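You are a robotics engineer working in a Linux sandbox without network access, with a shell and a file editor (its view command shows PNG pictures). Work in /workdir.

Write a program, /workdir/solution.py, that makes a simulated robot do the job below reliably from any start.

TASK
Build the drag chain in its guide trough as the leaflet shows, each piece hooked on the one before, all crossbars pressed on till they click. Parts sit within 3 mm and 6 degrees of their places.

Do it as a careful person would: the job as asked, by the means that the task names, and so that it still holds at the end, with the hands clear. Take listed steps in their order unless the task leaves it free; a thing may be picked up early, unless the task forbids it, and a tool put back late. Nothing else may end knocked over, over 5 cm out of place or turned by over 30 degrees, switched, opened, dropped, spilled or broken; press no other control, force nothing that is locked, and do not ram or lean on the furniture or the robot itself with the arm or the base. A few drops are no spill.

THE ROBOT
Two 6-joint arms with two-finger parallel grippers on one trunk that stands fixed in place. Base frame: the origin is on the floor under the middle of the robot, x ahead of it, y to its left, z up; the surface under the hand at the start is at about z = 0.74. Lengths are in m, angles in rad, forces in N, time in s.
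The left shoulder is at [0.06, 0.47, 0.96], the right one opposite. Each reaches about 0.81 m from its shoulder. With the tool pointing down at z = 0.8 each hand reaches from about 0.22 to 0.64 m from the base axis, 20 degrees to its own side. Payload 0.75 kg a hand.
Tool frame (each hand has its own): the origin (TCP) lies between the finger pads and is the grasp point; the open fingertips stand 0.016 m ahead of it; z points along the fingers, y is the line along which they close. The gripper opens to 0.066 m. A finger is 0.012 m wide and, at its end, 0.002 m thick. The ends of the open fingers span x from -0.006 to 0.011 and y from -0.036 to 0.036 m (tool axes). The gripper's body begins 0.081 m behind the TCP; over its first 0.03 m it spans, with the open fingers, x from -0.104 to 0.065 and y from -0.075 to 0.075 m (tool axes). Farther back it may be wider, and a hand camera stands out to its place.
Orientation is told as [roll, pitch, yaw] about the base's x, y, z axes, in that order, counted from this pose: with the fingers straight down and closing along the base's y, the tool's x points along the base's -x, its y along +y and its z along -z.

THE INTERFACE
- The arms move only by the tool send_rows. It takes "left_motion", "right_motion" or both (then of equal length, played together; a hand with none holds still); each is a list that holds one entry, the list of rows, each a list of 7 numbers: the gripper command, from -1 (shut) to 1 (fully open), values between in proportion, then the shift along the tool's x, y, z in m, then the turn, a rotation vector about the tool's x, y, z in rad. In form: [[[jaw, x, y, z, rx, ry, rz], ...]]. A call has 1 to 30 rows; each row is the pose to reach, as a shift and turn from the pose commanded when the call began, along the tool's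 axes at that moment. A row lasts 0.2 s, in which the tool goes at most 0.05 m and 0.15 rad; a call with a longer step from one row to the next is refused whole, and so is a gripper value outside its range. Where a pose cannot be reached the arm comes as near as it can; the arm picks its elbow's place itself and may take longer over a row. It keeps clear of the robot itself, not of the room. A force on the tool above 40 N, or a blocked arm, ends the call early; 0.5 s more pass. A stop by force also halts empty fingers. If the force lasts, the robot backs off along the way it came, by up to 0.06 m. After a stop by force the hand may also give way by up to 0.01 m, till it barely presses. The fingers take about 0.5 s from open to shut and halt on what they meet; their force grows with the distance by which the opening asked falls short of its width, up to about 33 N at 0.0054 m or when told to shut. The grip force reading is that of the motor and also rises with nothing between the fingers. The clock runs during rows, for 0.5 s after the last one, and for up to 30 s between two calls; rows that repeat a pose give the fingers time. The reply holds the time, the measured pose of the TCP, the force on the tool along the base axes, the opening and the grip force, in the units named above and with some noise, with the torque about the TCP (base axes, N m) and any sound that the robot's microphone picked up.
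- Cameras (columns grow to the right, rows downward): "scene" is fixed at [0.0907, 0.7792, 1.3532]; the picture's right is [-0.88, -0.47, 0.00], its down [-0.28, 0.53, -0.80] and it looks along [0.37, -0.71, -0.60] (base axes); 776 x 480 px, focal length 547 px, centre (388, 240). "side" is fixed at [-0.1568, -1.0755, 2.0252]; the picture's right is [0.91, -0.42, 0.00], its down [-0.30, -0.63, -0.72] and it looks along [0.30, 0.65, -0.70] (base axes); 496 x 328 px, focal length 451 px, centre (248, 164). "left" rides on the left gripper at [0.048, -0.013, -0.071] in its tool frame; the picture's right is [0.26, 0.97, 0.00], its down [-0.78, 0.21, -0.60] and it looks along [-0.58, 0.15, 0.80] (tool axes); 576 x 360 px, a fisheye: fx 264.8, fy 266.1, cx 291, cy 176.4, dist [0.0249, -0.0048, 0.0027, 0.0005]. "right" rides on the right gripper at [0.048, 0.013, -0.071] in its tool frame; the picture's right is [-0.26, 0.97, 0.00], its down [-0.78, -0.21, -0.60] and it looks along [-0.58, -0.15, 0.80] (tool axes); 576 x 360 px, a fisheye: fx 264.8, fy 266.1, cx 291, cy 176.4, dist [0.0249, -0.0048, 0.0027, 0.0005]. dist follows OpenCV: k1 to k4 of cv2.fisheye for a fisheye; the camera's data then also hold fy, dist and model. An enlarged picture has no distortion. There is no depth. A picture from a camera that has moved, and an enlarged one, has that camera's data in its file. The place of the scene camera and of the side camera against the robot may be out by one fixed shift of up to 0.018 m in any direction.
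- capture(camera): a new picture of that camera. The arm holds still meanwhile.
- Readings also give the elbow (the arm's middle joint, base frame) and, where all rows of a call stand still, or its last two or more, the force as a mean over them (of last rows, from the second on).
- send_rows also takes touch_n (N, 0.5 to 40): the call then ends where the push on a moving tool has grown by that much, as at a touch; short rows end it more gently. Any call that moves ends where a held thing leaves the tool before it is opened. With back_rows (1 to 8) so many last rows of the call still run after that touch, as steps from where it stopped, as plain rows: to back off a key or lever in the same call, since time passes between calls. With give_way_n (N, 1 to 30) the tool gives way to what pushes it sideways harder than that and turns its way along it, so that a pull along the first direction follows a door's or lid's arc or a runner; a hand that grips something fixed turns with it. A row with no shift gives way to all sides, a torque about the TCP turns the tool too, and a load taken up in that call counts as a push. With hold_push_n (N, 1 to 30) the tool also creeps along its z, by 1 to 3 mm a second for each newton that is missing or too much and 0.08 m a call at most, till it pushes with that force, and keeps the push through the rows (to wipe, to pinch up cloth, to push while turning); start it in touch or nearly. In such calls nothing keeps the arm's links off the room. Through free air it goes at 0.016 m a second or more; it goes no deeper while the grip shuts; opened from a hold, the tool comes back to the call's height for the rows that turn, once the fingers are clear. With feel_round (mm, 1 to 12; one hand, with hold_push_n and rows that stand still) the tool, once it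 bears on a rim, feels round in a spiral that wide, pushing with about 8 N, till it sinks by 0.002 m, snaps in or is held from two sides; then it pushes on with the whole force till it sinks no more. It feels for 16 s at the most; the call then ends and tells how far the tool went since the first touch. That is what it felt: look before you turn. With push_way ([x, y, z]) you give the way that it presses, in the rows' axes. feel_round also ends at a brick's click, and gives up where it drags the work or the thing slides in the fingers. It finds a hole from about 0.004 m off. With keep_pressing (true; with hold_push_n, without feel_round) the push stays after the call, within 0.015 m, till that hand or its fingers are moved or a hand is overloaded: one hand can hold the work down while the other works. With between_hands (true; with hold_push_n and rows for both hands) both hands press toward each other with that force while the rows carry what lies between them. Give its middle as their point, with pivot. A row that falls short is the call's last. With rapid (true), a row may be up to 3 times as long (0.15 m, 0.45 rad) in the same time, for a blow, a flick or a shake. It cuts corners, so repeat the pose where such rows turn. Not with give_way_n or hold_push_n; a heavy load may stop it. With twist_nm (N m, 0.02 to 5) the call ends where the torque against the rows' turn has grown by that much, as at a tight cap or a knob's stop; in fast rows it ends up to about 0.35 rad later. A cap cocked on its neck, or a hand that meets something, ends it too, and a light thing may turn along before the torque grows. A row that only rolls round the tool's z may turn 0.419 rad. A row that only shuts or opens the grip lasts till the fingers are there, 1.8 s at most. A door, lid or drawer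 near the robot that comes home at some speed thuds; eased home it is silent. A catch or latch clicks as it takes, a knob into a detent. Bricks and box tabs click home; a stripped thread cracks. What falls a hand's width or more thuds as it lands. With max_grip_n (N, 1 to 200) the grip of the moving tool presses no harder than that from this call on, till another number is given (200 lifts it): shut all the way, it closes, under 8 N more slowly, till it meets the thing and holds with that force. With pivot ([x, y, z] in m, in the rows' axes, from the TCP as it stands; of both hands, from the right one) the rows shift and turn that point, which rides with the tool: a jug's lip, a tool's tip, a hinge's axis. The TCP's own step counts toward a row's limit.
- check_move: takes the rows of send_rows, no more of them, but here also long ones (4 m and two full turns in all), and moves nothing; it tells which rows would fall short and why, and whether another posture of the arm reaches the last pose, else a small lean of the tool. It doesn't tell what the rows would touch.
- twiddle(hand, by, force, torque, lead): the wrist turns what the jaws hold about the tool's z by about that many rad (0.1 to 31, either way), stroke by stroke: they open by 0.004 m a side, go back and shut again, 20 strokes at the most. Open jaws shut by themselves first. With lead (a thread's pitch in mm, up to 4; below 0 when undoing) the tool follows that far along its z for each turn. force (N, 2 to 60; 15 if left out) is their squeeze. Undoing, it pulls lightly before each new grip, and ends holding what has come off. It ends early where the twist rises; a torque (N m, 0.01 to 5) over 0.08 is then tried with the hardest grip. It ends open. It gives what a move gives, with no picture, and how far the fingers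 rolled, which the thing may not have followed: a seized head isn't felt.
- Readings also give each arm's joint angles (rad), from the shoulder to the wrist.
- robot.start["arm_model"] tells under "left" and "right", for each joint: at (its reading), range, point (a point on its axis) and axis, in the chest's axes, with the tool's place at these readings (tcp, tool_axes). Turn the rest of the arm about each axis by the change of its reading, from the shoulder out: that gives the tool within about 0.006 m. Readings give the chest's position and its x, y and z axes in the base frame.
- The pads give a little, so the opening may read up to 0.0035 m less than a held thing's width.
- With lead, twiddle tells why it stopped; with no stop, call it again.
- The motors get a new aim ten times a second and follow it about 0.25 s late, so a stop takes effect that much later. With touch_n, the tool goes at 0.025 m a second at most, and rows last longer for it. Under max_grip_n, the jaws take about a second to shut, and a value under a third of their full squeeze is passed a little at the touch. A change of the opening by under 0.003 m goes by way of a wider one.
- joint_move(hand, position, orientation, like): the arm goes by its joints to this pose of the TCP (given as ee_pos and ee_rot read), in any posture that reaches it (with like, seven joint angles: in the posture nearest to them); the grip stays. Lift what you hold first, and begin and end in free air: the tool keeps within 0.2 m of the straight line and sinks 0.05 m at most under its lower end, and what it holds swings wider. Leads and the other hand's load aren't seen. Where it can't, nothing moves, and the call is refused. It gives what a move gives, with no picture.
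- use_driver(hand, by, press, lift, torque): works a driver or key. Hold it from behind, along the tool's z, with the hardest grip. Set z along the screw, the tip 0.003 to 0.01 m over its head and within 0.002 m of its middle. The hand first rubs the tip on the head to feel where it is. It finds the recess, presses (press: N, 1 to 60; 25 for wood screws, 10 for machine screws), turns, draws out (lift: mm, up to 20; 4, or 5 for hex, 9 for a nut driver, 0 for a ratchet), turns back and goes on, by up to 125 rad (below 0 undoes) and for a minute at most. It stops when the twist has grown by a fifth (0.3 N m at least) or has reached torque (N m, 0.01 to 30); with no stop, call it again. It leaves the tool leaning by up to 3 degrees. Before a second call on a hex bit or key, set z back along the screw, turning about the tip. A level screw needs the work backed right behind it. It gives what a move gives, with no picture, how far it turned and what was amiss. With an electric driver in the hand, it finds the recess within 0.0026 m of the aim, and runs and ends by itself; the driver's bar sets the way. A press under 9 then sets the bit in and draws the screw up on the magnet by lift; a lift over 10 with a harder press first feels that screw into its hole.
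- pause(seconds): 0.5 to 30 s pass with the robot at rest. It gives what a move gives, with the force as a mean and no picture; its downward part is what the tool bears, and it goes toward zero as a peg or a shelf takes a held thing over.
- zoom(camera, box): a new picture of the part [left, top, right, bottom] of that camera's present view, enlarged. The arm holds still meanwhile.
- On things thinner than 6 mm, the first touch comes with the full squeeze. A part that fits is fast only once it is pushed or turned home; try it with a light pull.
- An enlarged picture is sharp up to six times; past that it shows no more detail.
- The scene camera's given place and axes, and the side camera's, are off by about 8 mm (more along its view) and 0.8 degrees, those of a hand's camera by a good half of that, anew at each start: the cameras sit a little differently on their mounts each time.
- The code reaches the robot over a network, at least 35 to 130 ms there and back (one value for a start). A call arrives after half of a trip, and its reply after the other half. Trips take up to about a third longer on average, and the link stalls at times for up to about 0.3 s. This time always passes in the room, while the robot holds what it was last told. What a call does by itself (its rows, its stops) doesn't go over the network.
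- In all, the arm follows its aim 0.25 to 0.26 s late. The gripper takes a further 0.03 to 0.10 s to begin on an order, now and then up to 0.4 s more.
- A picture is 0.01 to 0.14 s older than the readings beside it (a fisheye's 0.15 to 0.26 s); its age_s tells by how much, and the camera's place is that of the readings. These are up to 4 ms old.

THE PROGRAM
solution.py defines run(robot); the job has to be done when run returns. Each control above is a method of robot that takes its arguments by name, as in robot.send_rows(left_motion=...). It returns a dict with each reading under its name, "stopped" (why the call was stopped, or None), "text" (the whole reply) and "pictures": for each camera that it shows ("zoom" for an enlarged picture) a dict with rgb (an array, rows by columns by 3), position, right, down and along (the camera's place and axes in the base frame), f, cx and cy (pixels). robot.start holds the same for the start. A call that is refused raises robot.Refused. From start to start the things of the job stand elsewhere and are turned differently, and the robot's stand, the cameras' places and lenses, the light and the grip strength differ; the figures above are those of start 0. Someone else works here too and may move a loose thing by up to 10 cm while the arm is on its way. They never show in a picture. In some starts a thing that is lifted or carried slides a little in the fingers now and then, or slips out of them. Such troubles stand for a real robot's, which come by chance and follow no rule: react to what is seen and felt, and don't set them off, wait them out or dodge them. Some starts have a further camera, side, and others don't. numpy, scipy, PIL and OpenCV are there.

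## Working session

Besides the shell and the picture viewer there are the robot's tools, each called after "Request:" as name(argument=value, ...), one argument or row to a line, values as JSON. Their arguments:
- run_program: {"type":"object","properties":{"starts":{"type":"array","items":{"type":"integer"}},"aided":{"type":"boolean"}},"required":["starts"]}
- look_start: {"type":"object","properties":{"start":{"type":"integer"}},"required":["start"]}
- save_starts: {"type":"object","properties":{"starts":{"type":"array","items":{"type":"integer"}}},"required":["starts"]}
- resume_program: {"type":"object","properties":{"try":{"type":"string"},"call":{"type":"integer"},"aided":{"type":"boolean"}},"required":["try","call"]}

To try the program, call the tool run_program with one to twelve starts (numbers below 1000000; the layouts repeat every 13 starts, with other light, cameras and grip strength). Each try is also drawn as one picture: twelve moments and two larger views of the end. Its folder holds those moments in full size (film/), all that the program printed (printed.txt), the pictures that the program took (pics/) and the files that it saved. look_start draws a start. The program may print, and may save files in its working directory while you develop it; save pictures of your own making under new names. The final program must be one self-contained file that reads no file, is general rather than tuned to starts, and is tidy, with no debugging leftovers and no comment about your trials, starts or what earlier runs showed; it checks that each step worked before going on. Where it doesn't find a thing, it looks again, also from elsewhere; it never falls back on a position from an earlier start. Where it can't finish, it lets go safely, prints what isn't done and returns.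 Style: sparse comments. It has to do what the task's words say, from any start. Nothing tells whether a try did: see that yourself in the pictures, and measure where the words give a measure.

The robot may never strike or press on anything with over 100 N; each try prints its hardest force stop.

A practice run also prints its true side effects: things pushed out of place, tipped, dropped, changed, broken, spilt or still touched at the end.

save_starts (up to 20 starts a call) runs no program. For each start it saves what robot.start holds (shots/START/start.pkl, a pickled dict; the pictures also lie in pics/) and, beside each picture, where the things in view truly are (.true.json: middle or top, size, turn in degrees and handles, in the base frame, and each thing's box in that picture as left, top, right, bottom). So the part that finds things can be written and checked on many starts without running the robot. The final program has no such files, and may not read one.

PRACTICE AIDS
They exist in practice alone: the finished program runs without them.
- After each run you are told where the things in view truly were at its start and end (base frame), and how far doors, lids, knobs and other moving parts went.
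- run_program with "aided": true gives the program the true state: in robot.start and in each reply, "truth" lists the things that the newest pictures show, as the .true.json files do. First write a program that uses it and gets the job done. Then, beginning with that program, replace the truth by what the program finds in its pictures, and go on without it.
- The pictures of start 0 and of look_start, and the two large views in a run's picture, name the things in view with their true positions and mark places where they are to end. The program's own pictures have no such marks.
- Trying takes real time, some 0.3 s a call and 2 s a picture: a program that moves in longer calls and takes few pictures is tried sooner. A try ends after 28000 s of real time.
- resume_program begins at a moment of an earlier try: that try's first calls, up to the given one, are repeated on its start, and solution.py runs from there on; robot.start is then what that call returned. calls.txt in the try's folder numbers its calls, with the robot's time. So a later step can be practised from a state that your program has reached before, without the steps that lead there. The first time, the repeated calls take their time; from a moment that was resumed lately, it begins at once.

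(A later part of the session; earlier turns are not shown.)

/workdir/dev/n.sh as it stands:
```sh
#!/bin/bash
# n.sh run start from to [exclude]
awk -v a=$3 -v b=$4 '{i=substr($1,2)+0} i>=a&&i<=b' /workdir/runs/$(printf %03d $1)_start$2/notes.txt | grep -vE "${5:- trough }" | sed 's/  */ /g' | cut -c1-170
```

```bash
cd /workdir; wc -l src/*.py; cat src/k_job.py
```

```text
   88 src/a_geom.py
   99 src/b_shape.py
  117 src/c_models.py
  246 src/d_view.py
   52 src/e_kin.py
   55 src/f_estimate.py
  206 src/g_arm.py
  113 src/h_calibrate.py
  317 src/i_bench.py
  227 src/j_plan.py
  105 src/j_touch.py
  505 src/k_job.py
 2130 total
# ---------------------------------------------------------------- the job

SURVEY = [(0.45, 0.12, 0.42), (0.35, 0.08, 0.28), (0.57, 0.08, 0.28), (0.57, 0.26, 0.28),
          (0.35, 0.26, 0.28), (0.35, 0.44, 0.28), (0.57, 0.44, 0.28)]
LINKS = range(1, LINK_COUNT + 1)
STEPS = [("anchor", 0), *(("link", i) for i in LINKS), ("end", LINK_COUNT + 1), *(("bar", i) for i in LINKS)]
NAMES = {"anchor": "the anchor bracket", "link": "link {}", "end": "the end bracket", "bar": "crossbar {}"}
BAR_LEAN = 10 * DEG


class Ruined(Exception):
    """The chain has come apart beyond repair."""


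def persist(action, tries=3):
    """Repeats an action till it reports success."""
    for _ in range(tries):
        with suppress(Mishap):
            if action():
                return True
    return False


class Job:
    def __init__(self, robot):
        self.estimate = Estimate()
        self.arms = [Arm(robot, name, self.estimate) for name in HANDS]
        self.bench = None
        self.fitted = []
        self.setbacks = 0
        self.chance = np.random.default_rng(0)

    def park(self, arm):
        rest = pose((0.34, 0.45 * arm.side, 0.98), TOOL_DOWN)
        if norm(offset(rest, arm.tool)[:3]) > 0.05:
            arm.travel(rest)

    def make_way(self, arm):
        for other in self.arms:
            if other is not arm:
                self.park(other)

    def look_at(self, arm, point, distance):
        """Takes a picture of a point, each time from a slightly different place."""
        self.make_way(arm)
        point = point + self.chance.uniform(-0.015, 0.015, 3)
        axis = np.cross(UP, unit((arm.linkage.shoulder - point) * (1, 1, 0)))
        leans, spins = np.array(list(product(range(0, 60, 10), range(0, 360, 15)))).T * DEG
        aim = shift(z=distance) @ turn(x=np.pi - 12 * DEG) @ inv(arm.camera)
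        poses = np.array([pose(point, rot(axis * lean)) @ turn(z=spin) @ aim for lean, spin in zip(leans, spins)])
        q = arm.joints(poses)
        cost = 6 * leans + norm(q - arm.q) / 2 + np.abs(q[:, 3]) + 100 * np.maximum(0.45 - arm.freedom(poses), 0)
        arm.travel(poses[cost.argmin()])
        return arm.picture()

    def scan(self, arm):
        """Pictures of an arm's half of the table; none if they don't show where its camera sits."""
        arm.picture()
        views = [self.look_at(arm, np.array([x, y * arm.side, BOARD_Z]), distance) for x, y, distance in SURVEY]
        if not calibrate_camera(arm, views):
            return []
        arm.colour_gains = white_balance(views)
        dbg('gains', 100 * arm.colour_gains) #D
        return views

    def survey(self):
        views = [view for arm in self.arms[::-1] for view in self.scan(arm)]
        if len(views) < len(HANDS) * len(SURVEY):
            return False
        match, kit_pose = rough_kit_pose(views)
        dbg('kit', round(match, 2)) #D
        if match < 0.3:
            return False
        bench = self.bench = Bench(self.estimate, kit_pose)
        for reaches, noise in (((70, 50, 30, 16, 8), 4), ((16, 8, 4), 1.5)):
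            for view in views:
                view.arm.wander(view.q)
                bench.align(view, reaches, noise * deviations(MM, DEG / 4))
        for view in views:
            view.arm.wander(view.q)
            bench.track(view, bench.board)
        bench.trough.put(bench.board.T, deviations((1.5 * MM, 1.5 * MM, 0), (0, 0, 0.3 * DEG)))
        bench.map_leaflet(views)
        for arm in self.arms:
            arm.room_ahead = bench.before_leaflet
        views.sort(key=lambda view: view.pose[2, 3] > BOARD_Z + 0.3)
        while views:
            bench.observe(views.pop(0))
        return True

    def search(self, kind):
        """Looks for lost parts: where they last were, then all over the table."""
        lost = self.bench.those("lost")
        places = [part.middle[:2] for part in lost * 2 if self.bench.on_table(part.middle)]
        grid = [np.array([x, side * y]) for side in SIDES for x, y, _ in SURVEY]
        for x, y in places + sorted(grid, key=lambda place: norm(place - lost[0].middle[:2])):
            dbg('SEARCH', [part.kind for part in self.bench.those("lost")], round(x, 2), round(y, 2)) #D
            self.look_over(np.array([x, y, BOARD_Z]), 0.24)
            for part in self.bench.those("lost"):
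                part.tumbled, part.unchecked = True, False
            if not self.bench.those("lost"):
                return
        for part in self.bench.those("lost", kind=kind):
            if part.state == "lost":
                self.search_closely(part)

    def search_closely(self, part):
        """Looks for a part that may have fallen on the trough or on another part."""
        places = [*apply(self.bench.trough.T, lattice(range(-200, 201, 80), (0,), (35,)))]
        places += [np.r_[part.middle[:2], places[0][2]]] * bool(self.bench.on_table(part.middle))
        for place in sorted(places, key=lambda place: norm(place - part.middle)):
            view = self.view_of(place, 0.22)
            self.bench.observe(view)
            dbg('RUMMAGE', part.kind, place / MM) #D
            spots = [place] + sorted(self.bench.spots(view, part.kind), key=lambda spot: norm(spot - place))[:1]
            if part.state == "lost" and any(self.bench.rummage(view, part, spot) for spot in spots):
                along = 0.05 * self.bench.trough.T[:3, 0]
                if not all(part in self.look_over(part.middle + way * along, 0.16) for way in (0, 1, -1)):
                    part.state = "lost"
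            if part.state != "lost":
                return

    def view_of(self, point, distance):
        arm = max(self.arms, key=lambda arm: arm.side * point[1])
        arm.set_jaw(OPEN_GAP)
        return self.look_at(arm, point, distance)

    def look_over(self, point, distance):
        return self.bench.observe(self.view_of(point, distance))

    def pick(self, move):
        arm, part, grasp = move.arm, move.part, move.grasp
        self.make_way(arm)
        planned = part.T
        arm.set_jaw(OPEN_GAP)
        for back, go in ((65 * MM, arm.travel), (30 * MM, arm.line)):
            go(part.T @ grasp.T @ shift(z=-back))
            self.bench.observe(arm.picture())
            moved = offset(part.T, planned)
            dbg('hover', part.state, six(moved), six(offset(part.T @ grasp.T @ shift(z=-back), arm.tool))) #D
            if part.state == "lost" or norm(moved[:3]) > 10 * MM or norm(moved[3:]) > 8 * DEG:
                return False
            arm.set_jaw(grasp.opening)
        arm.steer(part.T @ grasp.T @ shift(z=-24 * MM), FINGERTIP, (4, 2, 7))
        miss = arm.steer(part.T @ grasp.T, FINGERTIP, (2, 2, 1.5))
        dbg('at', round(miss / MM, 1), six(offset(part.T @ grasp.T, arm.tool))) #D
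        grip = inv(arm.tool) @ part.T
        if miss < 7 * MM:
            arm.squeeze(0)
        dbg('gap', arm.gap, arm.force) #D
        arm.held, arm.grasp = part, grasp
        if not -6 * MM < arm.gap - grasp.width < (3 if grasp.square else 8) * MM:
            self.let_go(arm, part.T, "lost" if arm.gap < MM else "loose")
            return False
        arm.grip, part.state = centred(grip, grasp), "held"
        arm.line(shift(z=45 * MM) @ arm.tool)
        self.look_loaded(arm, grasp)
        return True

    def look_loaded(self, arm, grasp=None):
        """Takes a picture with a part in the hand; False if the part is not seen there."""
        view = arm.picture()
        found = fit_load(view, grasp)
        self.bench.observe(view)
        return found

    def let_go(self, arm, T, state="loose"):
        """Leaves the held part at T and draws back. True if it is then seen there."""
        part, arm.held = arm.held, None
        part.put(T, PLACED, state)
        before = arm.tool #D
        arm.squeeze(arm.grasp.opening)
        opened = arm.tool #D
        arm.draw_back()
        dbg('  release', part.kind, state, (inv(before) @ opened)[:3, 3] / MM, (inv(before) @ arm.tool)[:3, 3] / MM) #D
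        return part in self.bench.observe(arm.picture())

    def put_down(self, arm, T):
        part = arm.held
        dbg('put down', T[:3, 3] / MM) #D
        arm.travel(shift(z=45 * MM) @ T @ inv(arm.grip))
        self.look_loaded(arm)
        arm.line(shift(z=14 * MM) @ T @ inv(arm.grip))
        arm.steer(T @ inv(arm.grip), apply(arm.grip, part.shape.middle), (5, 5, 1.2))
        self.let_go(arm, arm.tool @ arm.grip)
        dbg('PARKED', part.state, six(offset(part.T, T))) #D

    def empty_hands(self):
        for arm in self.arms:
            if arm.held is not None:
                cost, stop = Plan(self.bench, self.arms, [arm.held]).onward(arm, arm.grasp.as_held(arm.grip))
                self.put_down(arm, stop if cost < NEVER else arm.held.T)

    def mounting(self, kind, index):
        """What a part is fitted to, and its pose on that."""
        if kind == "anchor":
            return self.bench.trough, ANCHOR_SEAT
        return (self.fitted[index], BAR_SEAT) if kind == "bar" else (self.fitted[index - 1], shift(PITCH))

    def seat(self, kind, index):
        """Where a part goes, given where the pieces before it have come to lie."""
        trough = self.bench.trough.T @ ANCHOR_SEAT
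        if kind == "anchor":
            return trough
        carrier = inv(trough) @ self.mounting(kind, index)[0].T
        if kind == "bar":
            x, y, _ = apply(carrier, (0, 0, 27 * MM))
            return trough @ shift(x, y) @ turn(z=heading(carrier)) @ BAR_SEAT
        x, y, _ = apply(carrier, (PITCH / 2, 0, 17 * MM))
        return trough @ shift(x + PITCH / 2, y)

    def stretch(self, T, index):
        """How far a pose lies beyond its proper place along the trough; the play of the joints adds up."""
        return (inv(self.bench.trough.T @ ANCHOR_SEAT) @ T)[0, 3] - index * PITCH

    def flip(self, part, index):
        return min(symmetries(part.kind), key=lambda flip: norm(offset(part.T, self.seat(part.kind, index) @ flip)))

    def mount(self, part, index):
        part.carrier, mount = self.mounting(part.kind, index)
        part.mount, part.state = mount @ self.flip(part, index), "fitted"

    def sits(self, part, index):
        miss = offset(part.T, self.seat(part.kind, index) @ self.flip(part, index))
        norm(miss[:3]) > .02 or dbg('FITTED', part.kind, index, six(both(inv(self.bench.trough.T)) @ miss), apply(inv(self.bench.trough.T @ ANCHOR_SEAT), part.T[:3, 3]) / MM, self.clicks) #D
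        return norm(miss[:2]) < 4 * MM and miss[2] < (7 if part.kind == "bar" else 4) * MM and norm(miss[3:]) < 6 * DEG

    def fit(self, arm, index):
        """Lowers the held part into its seat and lets go. True if it is then seen to sit there."""
        kind = arm.held.kind

        def goal(flip, way, height=0.0):
            return shift(z=height) @ self.seat(kind, index) @ leaning(way) @ flip @ inv(arm.grip)

        flip = max(symmetries(kind), key=lambda flip: arm.freedom(goal(flip, 0)))
        way = max(SIDES, key=lambda way: arm.freedom(goal(flip, way))) if kind == "bar" else 0
        touch = FIRST_TOUCH[kind]
        arm.travel(goal(flip, way, touch + 32 * MM))
        for _ in range(3):
            if not self.look_loaded(arm) or not arm.grasp.as_held(arm.grip).true:
                return False
            arm.line(goal(flip, way, touch + 14 * MM))
            if norm(offset(goal(flip, way), arm.tool)[3:]) > 1.2 * DEG:
                arm.line(goal(flip, way, touch + 11 * MM))
            self.look_loaded(arm)
            dbg('line', way, six(offset(goal(flip, way, touch), arm.tool))) #D
            if self.mounting(kind, index)[0].doubts > 1:
                return False
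            descent = Descent(arm, self.bench.trough.T)
            slack = np.clip(-self.stretch(self.seat(kind, index), index), -1.5 * MM, 1.5 * MM)
            if kind == "bar":
                down = descent.insert_bar(goal(flip, way), goal(flip, 0), way, slack)
            else:
                down = descent.hook_on(goal(flip, 0), slack)
            self.bench.jostle()
            if descent.clicked or down and held_firm(arm):
                return self.leave(arm, index, flip, descent.clicked)
            arm.rise()
            arm.line(goal(flip, way, touch + 32 * MM))
        return False

    def leave(self, arm, index, flip, clicked):
        """Lets go of a part in its seat. True if it has clicked or is seen to sit there."""
        part = arm.held
        part.T = self.seat(part.kind, index) @ flip
        self.mount(part, index)
        seen = self.let_go(arm, part.T, "fitted") or clicked or part in self.look_over(part.middle, 0.17)
        if seen and self.sits(part, index) or clicked:
            return True
        part.state, part.tumbled = "loose" if seen else "lost", True
        return False

    @property
    def clicks(self):
        return sum(arm.clicks for arm in self.arms)

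    @property
    def bar_count(self):
        return sum(part.kind == "bar" for part in self.fitted)

    def straddle(self, index):
        """Brings a hand over a fitted crossbar. Returns the arm and the pose in which it would grasp the bar."""
        grasps = [grasp for grasp in grasps_for("bar") if grasp.true]
        above, terrain = shift(z=SEAT_RELIEF["bar"]) @ self.seat("bar", index), Terrain(self.bench)
        costs = np.array([terrain.costs(arm, grasps, [above])[0] for arm in self.arms])
        arm, grasp = list(product(self.arms, grasps))[costs.argmin()]
        self.make_way(arm)
        arm.set_jaw(grasp.opening)
        arm.travel(shift(z=45 * MM) @ above @ grasp.T)
        arm.line(shift(z=15 * MM) @ above @ grasp.T)
        self.bench.observe(arm.picture())
        return arm, self.seat("bar", index) @ grasp.T

    def press(self, index):
        """Presses on a crossbar with the shut fingers."""
        dbg('PRESS', index, self.clicks) #D
        arm, hold = self.straddle(index)
        arm.squeeze(0)
        Descent(arm, self.bench.trough.T).press_home(shift(z=8 * MM) @ hold, FINGERTIP, 24)
        self.bench.jostle()
        arm.draw_back()

    def secure_bars(self):
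        """Presses the crossbars, last one first, till a click has been heard for each."""
        for index in range(self.bar_count, 0, -1):
            if self.clicks < self.bar_count:
                self.press(index)
        return self.clicks >= self.bar_count

    def straighten(self):
        """Looks along the chain and nudges the link that is farthest from its place. True if none needs it."""
        for index in (1, 3, 5, 7):
            self.look_over(self.fitted[index].middle, 0.19)
        stretches = np.array([self.stretch(part.T, index) for index, part in enumerate(self.fitted[:LINK_COUNT + 2])])
        stretches -= stretches[0] / 2
        worst = 2 + np.abs(stretches[2:]).argmax()
        dbg('STRETCH', np.array(stretches) / MM) #D
        if abs(stretches[worst]) < 1.6 * MM:
            return True
        index = min(worst, LINK_COUNT)
        arm, hold = self.straddle(index)
        hold = pose(-stretches[worst] * self.bench.trough.T[:3, 0] + 2 * MM * UP) @ hold
        arm.steer(hold, FINGERTIP, (2, 0.5, 1.5))
        dbg('  nudge', index, six(offset(hold, arm.tool))) #D
        arm.squeeze(BAR_WIDTH + 1.0 * MM)
        dbg('  nudged', arm.gap, arm.force) #D
        arm.squeeze(BAR_WIDTH + 20 * MM)
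        arm.draw_back()
        self.bench.jostle(1.5 * MM)
        return False

    def carry_out(self, move, index):
        """Makes one move; True if it ends with the part in its seat."""
        arm, part = move.arm, move.part
        dbg('MOVE', part.kind, index if move.plan.seat is not None else None, arm.name, round(move.cost, 1), part.middle / MM, move.grasp.name) #D
        part.failed_grasps.append(move.grasp)
        if not self.pick(move):
            return False
        cost, stop = move.plan.onward(arm, move.grasp.as_held(arm.grip))
        if stop is None:
            return self.fit(arm, index)
        self.put_down(arm, stop if cost < NEVER else part.T)
        if cost < NEVER:
            part.failed_grasps.clear()
        return False

    def must_move(self, part):
        """True of a part that lies in the chain's way, or that the finished chain would shield from the hands."""
        plan = Plan(self.bench, self.arms, [part])
        now, later = (min((move.cost for move in plan.picks(built)), default=NEVER) for built in (False, True))
        return self.bench.in_lane(part) or later > now + 3

    def next_move(self, kind, index):
        bench, seat = self.bench, self.seat(kind, index)
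        for part in bench.those("loose"):
            if part.unchecked and self.must_move(part):
                move = Plan(bench, self.arms, [part], seat if part.kind == kind else None).first_move()
                if move:
                    return move
            part.unchecked = False
        parts = bench.those("loose", kind=kind)
        move = parts and Plan(bench, self.arms, parts, seat).first_move()
        for part, other in product(parts, bench.those("loose")):
            if not move and other.kind != kind and norm(other.middle - part.middle) < 0.1:
                move = Plan(bench, self.arms, [other]).first_move()
        if parts and not move:
            parts[0].put(parts[0].T, ASKEW, "lost")
        return move

    def confirm(self, part):
        """True if a fitted part is still there; looks again while pictures leave that in doubt."""
        for distance in (0.17, 0.21, 0.25, 0.19):
            if part.doubts:
                view = self.view_of(part.middle, distance)
                if part.doubts > 1:
                    self.bench.refind_trough(view)
                self.bench.observe(view)
        return not part.doubts

    def take_stock(self):
        """Finds what has gone astray and goes back over steps that have come undone."""
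        bench = self.bench
        for part in set(bench.those("fitted")) - set(self.fitted):
            part.state = "loose"
        kind, index = STEPS[len(self.fitted)]
        if kind == "bar" and not self.confirm(self.fitted[index]):
            raise Ruined
        if any(part.unchecked for part in bench.those("lost")) or not bench.those("loose", kind=kind):
            self.search(kind)
        while self.fitted and not (self.clicks >= self.bar_count > 0 or self.confirm(self.fitted[-1])):
            self.setbacks += 1
            if self.setbacks > 4:
                raise Ruined
            part = self.fitted.pop()
            part.put(part.T, ASKEW, "lost")
            self.search(part.kind)

    def advance(self):
        """Makes one move toward the next step of the leaflet; True if it completes that step."""
        self.empty_hands()
        self.take_stock()
        kind, index = STEPS[len(self.fitted)]
        part = next((part for part in self.bench.those("loose", kind=kind) if self.sits(part, index)), None)
        if part is None:
            move = self.next_move(kind, index)
            if not move or not self.carry_out(move, index):
                return False
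            part = move.part
        self.mount(part, index)
        self.fitted.append(part)
        return True

    def build(self):
        if not persist(self.survey):
            return
        for _ in range(2 * len(STEPS)):
            if len(self.fitted) > LIMIT: return #D
            if len(self.fitted) < len(STEPS) and not persist(self.advance, 12):
                return
            persist(self.secure_bars, 1)
            if len(self.fitted) == len(STEPS):
                persist(self.straighten, 4)
                persist(self.secure_bars, 2)
                return

    def withdraw(self):
        self.empty_hands()
        for arm in self.arms:
            self.park(arm)
        return True

    def faults(self):
        faults = [NAMES[kind].format(index) + " is not in its place"
                  for (kind, index), part in zip_longest(STEPS, self.fitted)
                  if part is None or part.doubts > 1 or not self.sits(part, index)]
        silent = self.bar_count - self.clicks
        return faults + [f"{silent} of the crossbars did not click"] * (silent > 0)


def leaning(way):
    """A crossbar tipped about its underside, with the low edge this way along the chain."""
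    return pose(BAR_UNDERSIDE) @ turn(y=way * BAR_LEAN) @ pose(-BAR_UNDERSIDE)


def centred(grip, grasp):
    """The part's pose in the tool frame once the fingers have centred it."""
    return shift(y=-apply(grip, grasp.point)[1]) @ grip


def held_firm(arm):
    """False if the part has given way in the fingers since the last picture."""
    before = arm.grip
    fit_load(arm.picture())
    slip = offset(arm.grip, before)
    dbg('firm', arm.held.kind, six(slip)) #D
    return norm(slip[:3]) < 5 * MM and norm(slip[3:]) < 7 * DEG


def fit_load(view, grasp=None):
    """Refits the held part in the tool frame. A fresh grasp may have squared it up, and it may slide."""
    arm, shape, kind, back = view.arm, view.arm.held.shape, view.arm.held.kind, inv(view.arm.camera)

    def turned(vector):
        return pose(FINGERTIP) @ turn(*vector) @ pose(-FINGERTIP) @ arm.grip

    def best(grips, swing, reaches):
        prior = belief(np.array([2.5, 0.6, 2.5]) * MM, np.array(swing) * DEG, back)
        fits = [refine(view, shape, back @ grip, prior, reaches) for grip in grips]
        return max(((view.merit(kind, fit, 0.85), fit.T) for fit in fits), key=first)

    grips = [arm.grip]
    if grasp:
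        axis = arm.grip[:3, :3] @ grasp.axis
        skew = np.cross(axis * np.sign(axis[1]), (0, 1, 0))
        grips = [turned(share * skew) for share in np.linspace(1, 0, 1 + int(norm(skew) / (3 * DEG)))]
    merit, T = best(grips, (0.6, 0.6, 0.8) if kind == "bar" else (1, 2, 1), (12, 6, 3))
    if merit < 0.55:
        down = -arm.tool[2, :3]
        slid = [pose(down * drop * MM) @ pose(FINGERTIP) @ turn(y=swing * DEG) @ pose(-FINGERTIP) @ grip
                for grip in grips[::2] for drop in (0, 4, 8, 12) for swing in (0, -10, 10, -22, 22)]
        other, U = best(slid, (4, 8, 4), (20, 10, 5, 3))
        dbg('   slid?', round(merit, 2), round(other, 2), six(offset(arm.camera @ U, arm.grip))) #D
        if other > merit + 0.1:
            merit, T = other, U
    dbg('load', round(merit, 2), six(offset(arm.camera @ T, arm.grip)), arm.gap) #D
    if merit > 0.35:
        arm.grip = arm.camera @ T
    view.block(view.blockers + [(shape, back @ arm.grip, 0.5 * MM)])
    return merit > 0.35


def run(robot):
    job = Job(robot)
    robot.job = job #D
    dead_ends = (robot.Refused, LookupError, ValueError, cv2.error)
    try:
        job.build()
    except Ruined:
        print("The chain has come apart.")
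    except dead_ends as error:
        print("Can't go on:", repr(error))
    with suppress(*dead_ends):
        persist(job.withdraw)
    faults = job.faults()
    print("Not done: " + "; ".join(faults) if faults else "The chain is built and every crossbar has clicked.")
```

```bash
cd /workdir; python3 dev/odd.py 35 2>&1 | grep '^3089' | fold -w 220; grep -nE 'MOVE bar|FITTED bar|PRESS|STRETCH|nudge' runs/035_start3089/notes.txt | sed 's/  */ /g' | cut -c1-150 | tail -50
```

```text
3089 moves21 0.9 0.92 0.67 33:refit 48:LOST-link 54:LOST-bar 54:SEARCH 58:SEARCH 63:LOST-bar 93:LOST-bar 100:LOST-bar 100:LOST-bar SEARCH*3 161:stirs3x1 206:slid(-10,17,-27°) 310:refit 335:LOST-bar 445:slid(-0,-6,-11°) 4
88:doubt-bar1 607:slid(-12,1,-33°) 610:slid(14,-0,34°) 628:slid(-5,-3,-14°) 647:slid(-4,-2,-8°) 651:load0.39 653:slid(8,10,19°) 667:load0.35 670:PRESS 689:PRESS 709:PRESS 731:PRESS 756:PRESS 781:PRESS 812:doubt-bar1 814:
doubt-bar2 S-0.6 814:PRESS 830:PRESS 833:doubt-bar1 848:PRESS 868:PRESS 894:PRESS 923:PRESS 945:PRESS 962:PRESS 965:doubt-bar1 980:PRESS 1000:PRESS 1026:PRESS 1052:PRESS cpu409
291:[397] MOVE bar 1 left 0.7 [398.2 331.1 756.3] [ 0 0 13] w13 f[-0.0 -0.0 -90.0] p-20 y0 r0
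321:[430] FITTED bar 1 [0.0 -1.1 2.5 -0.4 -0.2 0.1] [48.7 -0.1 17.5] 1
322:[430] MOVE bar 2 left 3.8 [539.8 225.9 761.1] [ 0 0 13] w13 f[-0.0 -0.0 -90.0] p30 y0 r0
334:[454] MOVE bar 2 left 4.0 [403.3 119.4 760.5] [ 0 0 13] w13 f[0.0 0.0 90.0] p20 y0 r0
366:[488] FITTED bar 2 [0.5 -0.5 2.4 -0.8 -1.9 -0.3] [99.3 -1.6 17.4] 2
367:[488] MOVE bar 3 right 1.1 [493.0 -348.7 761.1] [ 0 0 13] w13 f[-0.0 -0.0 -90.0] p20 y0 r0
394:[522] FITTED bar 3 [0.5 -0.4 2.8 0.1 0.8 0.7] [149.3 -0.8 17.8] 3
395:[522] MOVE bar 4 right 0.3 [403.2 -231.5 761.1] [ 0 0 13] w13 f[0.0 0.0 90.0] p10 y0 r0
422:[558] FITTED bar 4 [0.2 -0.2 1.7 -0.3 -0.2 -0.3] [200.3 -1.1 16.7] 4
423:[558] MOVE bar 5 right 0.0 [356.1 -288.0 761.0] [ 0 0 13] w13 f[-0.0 -0.0 -90.0] p0 y0 r0
454:[594] FITTED bar 5 [0.1 0.4 2.3 1.1 1.1 -0.5] [250.5 -0.4 17.3] 5
455:[594] MOVE bar 6 left 4.7 [357.7 140.8 762.7] [0.0 0.0 15.0] w56 f[0.0 0.0 180.0] p10 y0 r0
467:[616] MOVE bar 6 right 0.0 [390.8 -59.0 762.3] [ 0 0 13] w13 f[0.0 0.0 90.0] p0 y0 r0
478:[636] MOVE bar 6 right 0.0 [346.6 -18.3 766.6] [ 0 0 13] w13 f[0.0 0.0 90.0] p0 y0 r0
511:[670] FITTED bar 6 [0.6 2.4 -1.2 -0.5 -1.6 -1.9] [301.7 1.3 13.8] 5
512:[670] PRESS 6 5
527:[689] PRESS 5 5
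544:[709] PRESS 4 5
563:[731] PRESS 3 5
584:[756] PRESS 2 5
603:[781] PRESS 1 5
625:[814] STRETCH [-0.2 -0.9 -0.5 -0.6 -0.6 -0.6 -0.0 0.0]
626:[814] PRESS 6 5
639:[830] PRESS 5 5
655:[848] PRESS 4 5
672:[868] PRESS 3 5
694:[894] PRESS 2 5
717:[923] PRESS 1 5
735:[945] PRESS 6 5
748:[962] PRESS 5 5
764:[980] PRESS 4 5
781:[1000] PRESS 3 5
803:[1026] PRESS 2 5
823:[1052] PRESS 1 5
851:[1077] FITTED bar 1 [0.2 -0.2 1.8 -0.1 -0.8 0.3] [49.2 0.0 16.8] 5
852:[1077] FITTED bar 2 [-0.1 -0.4 2.0 -0.3 -1.0 -0.0] [98.8 -0.1 17.0] 5
853:[1077] FITTED bar 3 [-0.5 -0.4 2.2 0.1 1.5 0.4] [148.3 0.3 17.2] 5
854:[1077] FITTED bar 4 [-0.1 0.0 1.9 -0.0 -0.1 -0.1] [198.9 1.1 16.9] 5
855:[1077] FITTED bar 5 [0.0 -0.1 2.0 -0.2 0.2 -0.0] [249.0 1.1 17.0] 5
856:[1077] FITTED bar 6 [0.0 -0.0 -0.1 4.0 -2.3 -0.2] [299.0 1.1 14.9] 5
```

```bash
cd /workdir; cat src/j_touch.py
```

```text
# ---------------------------------------------------------------- fitting by feel

FIRST_TOUCH = {"anchor": 14 * MM, "link": 33 * MM, "end": 33 * MM, "bar": 21 * MM}
NOTCH_RIM = 13 * MM


class Descent:
    """Lowers a point of the tool to its goal in small steps. Vectors are along, across and up from the trough."""

    def __init__(self, arm, trough):
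        self.arm, self.axes = arm, trough[:3, :3].T
        self.clicks_before = arm.clicks
        self.free_forces, arm.strain = [arm.force], np.zeros(6)
        self.stirs, self.stuck_at = 0, np.inf

    @property
    def clicked(self):
        return self.arm.clicks > self.clicks_before

    @property
    def force(self):
        return self.axes @ (self.arm.force - np.median(self.free_forces, 0))

    def steps(self, goal, point, free_above, limit=32):
        """Yields the sideways miss, the height and the load before each step, till there is a click."""
        for _ in range(limit):
            miss = self.axes @ self.arm.miss(goal, point)
            dbg('  sink', self.stirs, -miss / MM, self.force, self.arm.clicks - self.clicks_before) #D
            if self.clicked:
                return
            if -miss[2] > free_above + 2 * MM:
                self.free_forces.append(self.arm.force)
            yield miss[:2], -miss[2], self.force[2]

    def step(self, miss, down, detour=()):
        step = np.r_[np.clip(0.6 * miss, -5 * MM, 5 * MM) * (np.abs(miss) > 0.4 * MM), -down]
        self.arm.push(np.array([step / 2, *(step + point for point in detour), step, step]) @ self.axes)

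    def stir(self, miss, height, load):
        """Circles a part that is held up. False once that is of no more use."""
        if height < self.stuck_at - 6 * MM:
            self.stirs, self.stuck_at = 0, height
        self.stirs += 1
        if self.stirs > 5 or load > 20:
            return False
        angles = np.linspace(0, 3 * np.pi, 13)
        radii = (2 + 0.6 * self.stirs) * MM * np.minimum(2 * np.sin(angles / 3), 1)
        self.step(miss, 2 * MM * (load < 6), np.c_[radii * np.cos(angles), radii * np.sin(angles), 0 * radii])
        return True

    def hook_on(self, goal, slack):
        """True once the held piece is down."""
        hooks = apply(self.arm.grip, (-PITCH / 2, 0, 0))
        down = False
        for miss, height, load in self.steps(goal, hooks, FIRST_TOUCH[self.arm.held.kind]):
            down = height < 4.5 * MM and load > 3.5 or height < -3 * MM
            if down:
                break
            miss[0] += slack * (height < 12 * MM)
            if load < 3 or height < 4.5 * MM:
                self.step(miss, 4 * MM)
            elif not self.stir(miss, height, load):
                break
        self.arm.relax()
        dbg('  relaxed', -self.axes @ self.arm.miss(goal, hooks) / MM, self.force) #D
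        return down

    def insert_bar(self, leaning, upright, way, slack):
        """Sets the low edge of the leaning bar in the notch, slides it along till it drops in, and rights it."""
        underside = apply(self.arm.grip, BAR_UNDERSIDE)
        for miss, height, load in self.steps(leaning, underside, FIRST_TOUCH["bar"]):
            if height < NOTCH_RIM and load > 2.5 or height < 4 * MM:
                break
            miss[0] -= way * 3.5 * MM
            if load < 3:
                self.step(miss, (4 if height > 12 * MM else 2.5) * MM)
            elif not self.stir(miss, height, load):
                self.arm.relax()
                return False
        rim = height
        dbg('  sweep') #D
        for miss, height, load in self.steps(leaning, underside, np.inf, 10):
            if height < max(rim - 3 * MM, 4 * MM):
                break
            if way * miss[0] < -4 * MM or way * self.force[0] < (-9 if way * miss[0] < MM else -14):
                self.step(np.array([-way * 8 * MM, 0]), 0)
                break
            self.step(np.array([way * 4 * MM, miss[1]]), 1.5 * MM * (load < 5))
        if not self.clicked:
            dbg('  right') #D
            self.arm.line(pose((slack, 0, height - 2 * MM) @ self.axes) @ upright)
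        return self.press_home(pose(slack * self.axes[0]) @ upright, underside, 14) < 6 * MM or self.clicked

    def press_home(self, goal, point, force):
        """Presses till it clicks, with this force at most, and returns the height that was reached."""
        height = 0.0
        for miss, height, load in self.steps(goal, point, NOTCH_RIM - 2 * MM):
            if load > force or height < -5 * MM:
                break
            self.step(miss, 3 * MM)
        self.arm.relax()
        dbg('  relaxed', -self.axes @ self.arm.miss(goal, point) / MM, self.force) #D
        return height
```

```bash
cd /workdir; bash dev/n.sh 35 3089 594 690 | cut -c1-140; cat dev/pic.py | head -30; ls runs/035_start3089/pics | awk -F_ '$1>=594 && $1<=690' | grep png | tr '\n' ' '
```

```text
[594] FITTED bar 5 [0.1 0.4 2.3 1.1 1.1 -0.5] [250.5 -0.4 17.3] 5
[594] MOVE bar 6 left 4.7 [357.7 140.8 762.7] [0.0 0.0 15.0] w56 f[0.0 0.0 180.0] p10 y0 r0
[598] hover loose [0.2 -0.0 -0.4 -0.7 -1.5 -0.0] [-2.0 -2.8 2.5 -1.5 -1.6 -0.6]
[600] hover loose [0.1 0.1 -0.4 -0.5 -1.2 -0.0] [-1.7 0.6 -0.1 0.3 0.4 -0.1]
[604] at 1.0 [-0.0 -1.0 -0.2 0.3 0.7 0.0]
[605] gap 0.0552 [0.2 -0.1 0.9]
[607] slid? 0.47 0.74 [-12.5 0.0 1.2 -2.6 -32.7 -0.6]
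[607] load 0.74 [-12.5 0.0 1.2 -2.6 -32.7 -0.6] 0.0552
[607] put down [392.5 -63.9 750.0]
[610] slid? 0.38 0.59 [14.1 0.3 -0.3 1.8 34.5 -0.0]
[610] load 0.59 [14.1 0.3 -0.3 1.8 34.5 -0.0] 0.0552
[615] release bar loose [-0.2 0.2 0.5] [-0.9 3.4 -40.7]
[616] PARKED loose [-1.6 5.2 1.8 2.0 -0.4 0.1]
[616] MOVE bar 6 right 0.0 [390.8 -59.0 762.3] [ 0 0 13] w13 f[0.0 0.0 90.0] p0 y0 r0
[619] hover loose [-0.1 0.3 -0.8 -0.9 0.8 0.2] [0.3 3.9 2.9 -0.1 0.7 0.8]
[621] hover loose [-0.1 0.1 -0.9 -1.6 0.6 0.2] [-1.6 0.5 2.5 -0.7 -0.3 0.2]
[625] at 0.4 [-0.2 0.4 -0.3 -1.1 0.1 0.0]
[626] gap 0.0122 [1.0 0.6 4.2]
[628] slid? 0.47 0.68 [-5.2 -1.1 -2.9 4.3 -13.6 -2.4]
[628] load 0.68 [-5.2 -1.1 -2.9 4.3 -13.6 -2.4] 0.0122
[628] put down [344.8 -18.8 750.0]
[630] load 0.62 [0.7 0.9 -1.6 0.4 0.2 -0.3] 0.0122
[635] release bar loose [-0.4 0.1 -0.1] [-1.2 -2.4 -47.6]
[636] PARKED loose [1.8 0.7 6.1 0.4 -0.2 -2.3]
[636] MOVE bar 6 right 0.0 [346.6 -18.3 766.6] [ 0 0 13] w13 f[0.0 0.0 90.0] p0 y0 r0
[638] hover loose [-0.3 -0.3 0.5 0.3 2.0 -0.2] [3.2 2.2 3.2 0.7 2.0 -0.3]
[640] hover loose [-0.4 0.1 0.3 0.9 3.1 -0.2] [2.1 -0.6 -0.4 0.5 1.1 0.0]
[644] at 0.7 [0.5 0.1 -0.7 -0.0 1.5 0.1]
[645] gap 0.0124 [0.3 0.7 2.4]
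[647] slid? 0.42 0.55 [-4.4 0.6 -2.1 3.7 -8.4 -1.4]
[647] load 0.55 [-4.4 0.6 -2.1 3.7 -8.4 -1.4] 0.0124
[651] slid? 0.39 0.47 [-4.3 -1.0 0.7 1.4 -10.2 -1.8]
[651] load 0.39 [-1.2 -0.8 1.9 0.1 0.0 0.0] 0.0124
[653] slid? 0.44 0.55 [8.0 -3.2 9.6 2.9 19.2 4.4]
[653] load 0.55 [8.0 -3.2 9.6 2.9 19.2 4.4] 0.0124
[653] line -1 [4.7 3.8 -1.8 -2.6 19.6 -1.6]
[653] sink 0 [2.4 4.7 24.1] [0.0 0.0 0.0] 0
[654] sink 0 [3.5 2.5 19.4] [-0.6 0.3 -0.8] 0
[655] sink 0 [3.6 0.9 16.1] [-0.9 0.9 -0.3] 0
[656] sink 0 [3.1 0.7 13.0] [-0.7 0.5 -0.4] 0
[657] sink 0 [2.8 0.7 10.9] [-1.4 0.4 2.6] 0
[657] sweep
[657] sink 0 [2.8 0.7 10.9] [-1.4 0.4 2.6] 0
[658] sink 0 [2.2 -0.1 8.6] [1.7 -2.3 3.2] 0
[659] sink 0 [0.8 -0.9 6.7] [1.3 -2.5 3.3] 0
[659] right
[660] sink 0 [0.1 0.3 4.2] [2.7 -4.0 3.3] 0
[661] sink 0 [0.6 0.7 3.4] [2.1 -3.0 5.8] 0
[662] sink 0 [0.5 1.6 2.5] [2.3 -2.8 6.5] 0
[663] sink 0 [0.4 2.0 -0.7] [3.4 -5.1 7.6] 0
[664] sink 0 [0.7 2.9 -1.2] [2.1 -1.0 7.6] 0
[665] sink 0 [0.7 2.8 -8.2] [-0.2 2.1 2.3] 0
[666] relaxed [1.7 2.8 -9.4] [-2.2 2.8 -1.0]
[667] slid? 0.35 0.42 [-6.9 0.0 -1.0 0.3 -26.9 -2.5]
[667] load 0.35 [1.7 -0.1 -2.0 -0.0 -0.1 0.9] 0.0121
[667] firm bar [1.7 -0.1 -2.0 -0.0 -0.1 0.9]
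[669] release bar fitted [-0.9 0.6 -0.3] [-0.9 1.5 -49.7]
[670] FITTED bar 6 [0.6 2.4 -1.2 -0.5 -1.6 -1.9] [301.7 1.3 13.8] 5
[670] PRESS 6 5
[675] sink 0 [2.0 -1.8 16.3] [0.0 0.0 0.0] 0
[676] sink 0 [2.3 -2.0 14.0] [1.3 -3.5 -1.0] 0
[677] sink 0 [2.0 -1.1 9.9] [1.7 -4.7 -0.2] 0
[678] sink 0 [1.9 -0.9 6.9] [2.0 -4.5 -0.8] 0
[679] sink 0 [1.1 0.2 3.6] [2.8 -3.1 -0.2] 0
[680] sink 0 [0.6 0.6 0.7] [3.1 -4.3 -0.6] 0
[681] sink 0 [0.0 1.9 -0.9] [1.3 -2.6 0.2] 0
[682] sink 0 [-1.5 2.3 -2.7] [1.3 -1.9 -0.4] 0
[683] sink 0 [-1.6 2.5 -4.2] [-0.2 -0.6 1.7] 0
[684] sink 0 [-2.2 2.7 -4.7] [-0.2 -0.5 11.2] 0
[685] sink 0 [-2.1 2.5 -4.7] [-0.9 1.3 11.0] 0
[686] sink 0 [-1.7 2.4 -5.0] [-1.8 0.9 12.6] 0
[687] sink 0 [-1.7 2.4 -5.1] [-1.4 1.0 15.4] 0
[688] relaxed [-1.5 2.2 -4.5] [0.1 -1.2 2.7]
[689] PRESS 5 5
import sys,pickle,glob,os
sys.path.insert(0,'/workdir/dev'); from mos import mos
fs=[]; run=None; scale=0.7; cols=3
for a in sys.argv[1:]:
    if '_' in a:
        n,s=a.split('_'); run=f'/workdir/runs/{int(n):03d}_start{s}'; L=pickle.load(open(run+'/log.pkl','rb'))
        F=dict(zip([i for i,l in enumerate(L) if l[0]=='zoom'],sorted(glob.glob(run+'/pics/*_zoom.png'),key=lambda f:int(os.path.basename(f).split('_')[0]))))
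    elif '.' in a: scale=float(a)
    elif a[0]=='c': cols=int(a[1:])
    else: fs.append(F[max(i for i in F if i<=int(a))])
if os.path.exists('/workdir/pics/m0.png'): os.remove('/workdir/pics/m0.png')
mos(fs,'/workdir/pics/m0.png',min(cols,len(fs)),scale)
610_zoom.png 613_zoom.png 615_zoom.png 622_zoom.png 625_zoom.png 627_zoom.png 647_zoom.png 651_zoom.png 653_zoom.png 660_zoom.png 663_zoom.png 670_zoom.png 673_zoom.png 675_zoom.png 682_zoom.png 684_zoom.png 690_zoom.png 
```

```bash
cd /workdir; python3 dev/pic.py 35_3089 628 630 636 640 647 651 653 667 670 0.6
```

```text
(no output)
```

View /workdir/pics/m0.png

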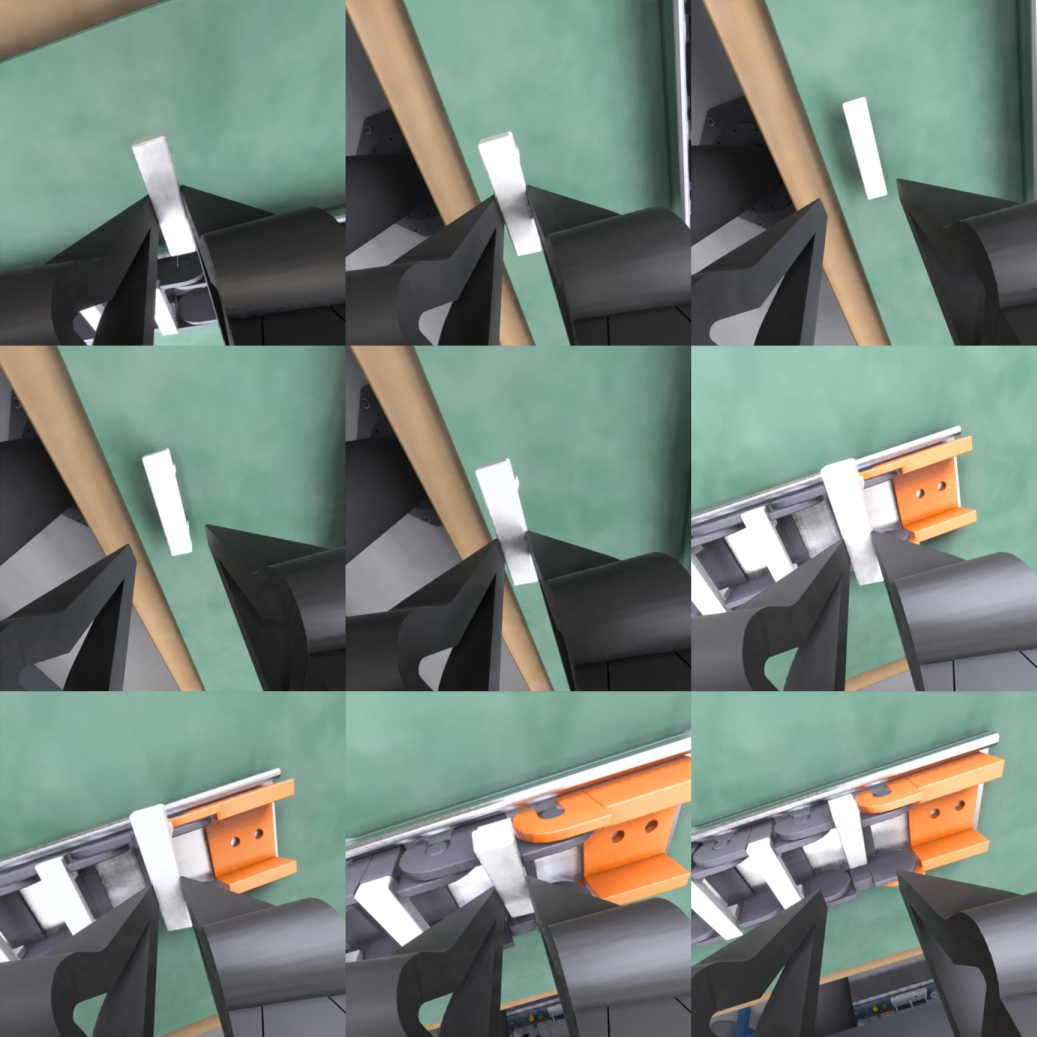

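```bash
cd /workdir; cat dev/common.py; cat src/c_models.py | head -117
```

```text
import sys,glob,pickle,json,time
sys.path.insert(0,'/workdir/dev')
from mos import mos
for f in sorted(glob.glob('/workdir/src/[a-y]_*.py')):
    exec(compile(open(f).read(),f,'exec'))
np.set_printoptions(precision=2,suppress=True,linewidth=170)
def draw(view,items,img=None,k=1):
    if img is None: img=cv2.resize(view.rgb[...,::-1],None,fx=k,fy=k,interpolation=cv2.INTER_CUBIC).copy()
    for it in items:
        shape,T=it[:2]
        _,px,n,rim=view.visible(shape,T,it[2] if len(it)>2 else ())
        for p,r in zip(px,rim):
            q=np.round((p+0.5)*k-0.5).astype(int)
            img[q[1],q[0]]=(0,0,255) if r else (0,255,255)
    return img
def six(v): return np.r_[v[:3]/MM,v[3:]/DEG]
def loadpic(f):
    p=json.load(open(f[:-4]+'.json')); p['rgb']=cv2.imread(f)[...,::-1]; return p
KN={'blue anchor bracket':'anchor','orange end bracket':'end','loose chain link':'link','white crossbar':'bar','guide trough':'trough'}
def layout(s):
    out={}
    for f in glob.glob(f'/workdir/shots/{s%13}/pics/*.true.json'):
        for t in [v for v in json.load(open(f)).values() if isinstance(v,list)][0]:
            if t['name'] in KN: out[(t['name'],tuple(t['centre']))]=dict(t,kind=KN[t['name']])
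    return list(out.values())
class Replay:
    def __init__(s,run):
        s.dir=run; s.L=pickle.load(open(run+'/log.pkl','rb')); s.start=s.L[0][2]
        s.files=dict(zip([i for i,l in enumerate(s.L) if l[0]=='zoom'],sorted(glob.glob(run+'/pics/*_zoom.png'))))
    def zoom(s,**k):
        p=dict(s.L[s.i][2]['pictures']['zoom']); p['rgb']=cv2.imread(s.files[s.i])[...,::-1]; return {'pictures':{'zoom':p}}
    def views(s,arms):
        for s.i,(n,k,r) in enumerate(s.L):
            if 'left_ee_pos' in r:
                for a in arms: a.note(r)
            if n=='zoom': v=[a for a in arms if a.name==k['camera']][0].picture(); v.i=s.i; yield v
def dbg(*a): pass
import os
LIMIT=99; PRESS=14
def rundir(a):
    n,s=a.split('_'); return f'/workdir/runs/{int(n):03d}_start{s}'
class RR(Replay):
    i=0
    def __init__(s,run):
        Replay.__init__(s,run if '/' in run else rundir(run))
        s.files=dict(zip([i for i,l in enumerate(s.L) if l[0]=='zoom'],sorted(glob.glob(s.dir+'/pics/*_zoom.png'),key=lambda f:int(os.path.basename(f).split('_')[0]))))
    def zoom(s,**k): s.i+=1; assert s.L[s.i][0]=='zoom'; return Replay.zoom(s)
    def send_rows(s,**k): s.i+=1; assert s.L[s.i][0]=='send_rows'; return s.L[s.i][2]
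    @cached_property
    def snaps(s): return pickle.load(open(s.dir+'/snaps.pkl','rb'))
    def restore(s,i):
        i=max(k for k in s.snaps if k<=i); S=s.snaps[i]; j=Job(s); b=j.bench=Bench(j.estimate,np.eye(4))
        j.estimate.cov=np.float64(S['cov']); b.leaflet=S['leaflet']; [setattr(p,'tumbled',t) for p,t in zip(b.parts,np.broadcast_to(S['tumbled'],14))]; j.fitted=[b.parts[k] for k in S['chain']]
        for t,(T,st) in zip([b.board,b.trough,*b.parts],S['things']): t.T,t.state=T,st
        for p,(k,ix) in zip(j.fitted+[p for p in b.those('fitted') if p not in j.fitted],STEPS): j.mount(p,ix)
        for a,d in zip(j.arms,S['arms']):
            a.__dict__.update(d); a.errors=a.errors.copy(); a.held=None if d['held'] is None else b.parts[d['held']]; a.room_ahead=b.before_leaflet
        s.i=i-1; a=[a for a in j.arms if a.name==s.L[i][1]['camera']][0]
        return j,a.picture()
# Chain pieces: x runs from the hooks to the studs, z up from the underside.

PITCH = 50 * MM
BAR_WIDTH = 13 * MM
LINK_COUNT = 6
ANCHOR_SEAT = shift(-172 * MM, 0, 6 * MM)
BAR_SEAT = shift(z=15 * MM)
BAR_UNDERSIDE = np.array([0, 0, 12]) * MM
BOARD_LOW, BOARD_HIGH = np.array([-0.39, -0.167]), np.array([0.39, 0.143])
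BOARD_THICKNESS = 10 * MM
TABLE_FRONT = -0.202
TROUGH_HALF = np.array([228, 34.5]) * MM
FINGERTIP = np.array([5, 0, 16]) * MM
FINGER_TINT = (1.0, 1.0, 0.98)
SIDES = (1, -1)


def add_body(shape, walls, floor, thickness, holes=()):
    for side in SIDES:
        shape.box(walls, (side * 19.75, side * 28), (0, 27))
    shape.box(floor, (-20.5, 20.5), (0, thickness))
    for x in holes:
        shape.prism(circle(x, 0, 3.65), 2, 0, thickness, hole=True, bevel=0.1)


def add_studs(shape):
    for side in SIDES:
        shape.prism([(7, 0), *arc(25, 17, 17, -90, 90, 11), (7, 34)], 1, side * 19.75, side * 23.4)
        shape.prism(circle(25, 17, 4.9), 1, side * 22.5, side * 28)


def add_hooks(shape):
    nose = arc(-25, 17, 17, 90, 234, 9)
    slot = [(-33.4, 2.5), (-30.4, 7.5), *arc(-25, 17, 5.4, 180, 0, 9), (-19.6, 5), (-17.6, 0)]
    for side in SIDES:
        span = (side * 24.2, side * 28)
        shape.prism([(-7, 0), (-7, 34), *nose, *slot], 1, *span, solid=False)
        shape.box((-19.6, -7), span, (0, 34), edges=False)
        shape.prism([(-30.4, 33), *nose[2:], (-30.4, 6)], 1, *span, edges=False)
        shape.prism([(-30.4, 22.4), (-19.6, 22.4), (-19.6, 34), (-25, 34), (-30.4, 33)], 1, *span, edges=False)


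def make_link():
    shape = Shape()
    add_body(shape, (-7, 7), (-7, 16), 3.7)
    add_studs(shape)
    add_hooks(shape)
    return shape.done()


def make_anchor():
    shape = Shape()
    add_body(shape, (-45.2, 7), (-45.2, 7), 4.7, holes=(-33.2, -14.2))
    add_studs(shape)
    return shape.done()


def make_end():
    shape = Shape()
    add_body(shape, (-7, 42.2), (-7, 42.2), 4.7, holes=(12.1, 30.2))
    add_hooks(shape)
    return shape.done()


def make_bar():
    shape = Shape(0.8)
    shape.box((-6.5, 6.5), (-28, 28), (12, 21), bevel=0.9)
    for side in SIDES:
        leg = [(15, 0), (16.8, 0), (19.15, 2.8), (19.15, 13), (15, 13)]
        shape.prism([(side * y, z) for y, z in leg], 0, -6.5, 6.5, bevel=0.1)
    return shape.done()


def make_trough():
    shape = Shape(5.0)
    shape.box((-228, 228), (-34.4, 34.4), (0, 6))
    for side in SIDES:
        wall = [(29, 6), (35, 6), (35, 12.3), (33.1, 15), (30.9, 15), (29, 12.3)]
        shape.prism([(side * y, z) for y, z in wall], 0, -228, 228, bevel=0.2)
    shape.spacing = 1.0
    shape.box((-228, -221), (-29, 29), (6, 20), bevel=0.6)
    for x in (-205.2, -186.2):
        shape.prism(circle(x, 0, 2.9), 2, 6.2, 18.5, bevel=0.7)
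    return shape.done()


def make_board():
    """Its one hull is the label, the only part of it that is not green."""
    shape = Shape(2.5)
    shape.box(*np.c_[BOARD_LOW, BOARD_HIGH] / MM, (-BOARD_THICKNESS / MM, 0), bevel=1.0)
    shape.done().hulls = [lattice((-381, -279), (-164, -152), (0,))]
    return shape


def make_fingers(gap):
    shape = Shape(1.0)
    tip = np.array([(0, 0, 16), (10, 0, 16), (10, 1.6, 16), (0, 1.6, 16)])
    taper = np.array([(-13.3, 3.7, -36.5), (3.3, 3.7, -36.5), (7.3, 16.3, -36.5), (-9, 20, -36.5)])
    for side in SIDES:
        flip, place = np.array([1, side, 1]), (0, gap / MM / 2, 0)
        shape.loft((tip + 2.4 * taper + place) * flip, (tip + place) * flip, bevel=0.1)
        shape.box((0, 30), side * (place[1] + np.array([3, 40])), (-75, -38), edges=False)
    return shape.done()


SHAPES = {"anchor": make_anchor(), "link": make_link(), "end": make_end(), "bar": make_bar()}
TROUGH, BOARD = make_trough(), make_board()
FINGER = np.vstack([lattice((-1, 5, 11), (0, 3), (16,)), lattice((-4, 4, 12), (1, 7), (8,)),
                    lattice((-8, 2, 13), (2, 12), (-2,)), lattice((-13, 1, 15), (3, 18), (-14,)),
                    lattice((-17, 20), (5, 27), (-30,)), lattice((-24, 28), (7, 38), (-50,))])
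PALM = np.vstack([lattice((-30, 30), (-75, -50, 50, 75), (-81,)), lattice((0,), (-75, 75), (-81,)),
                  lattice((-104, -80, -55), (-35, 0, 35), (-92,)), lattice((65,), (-35, 0, 35), (-62,))])
PALM_WAKE = np.vstack([PALM - (0, 0, back * MM) for back in (0, 35, 70, 100)])
STAND_FRONT, STAND_TOP = 0.185, 0.85
HAND = np.vstack([lattice((-1, 11), (-36, 36), (16,)), PALM])
```

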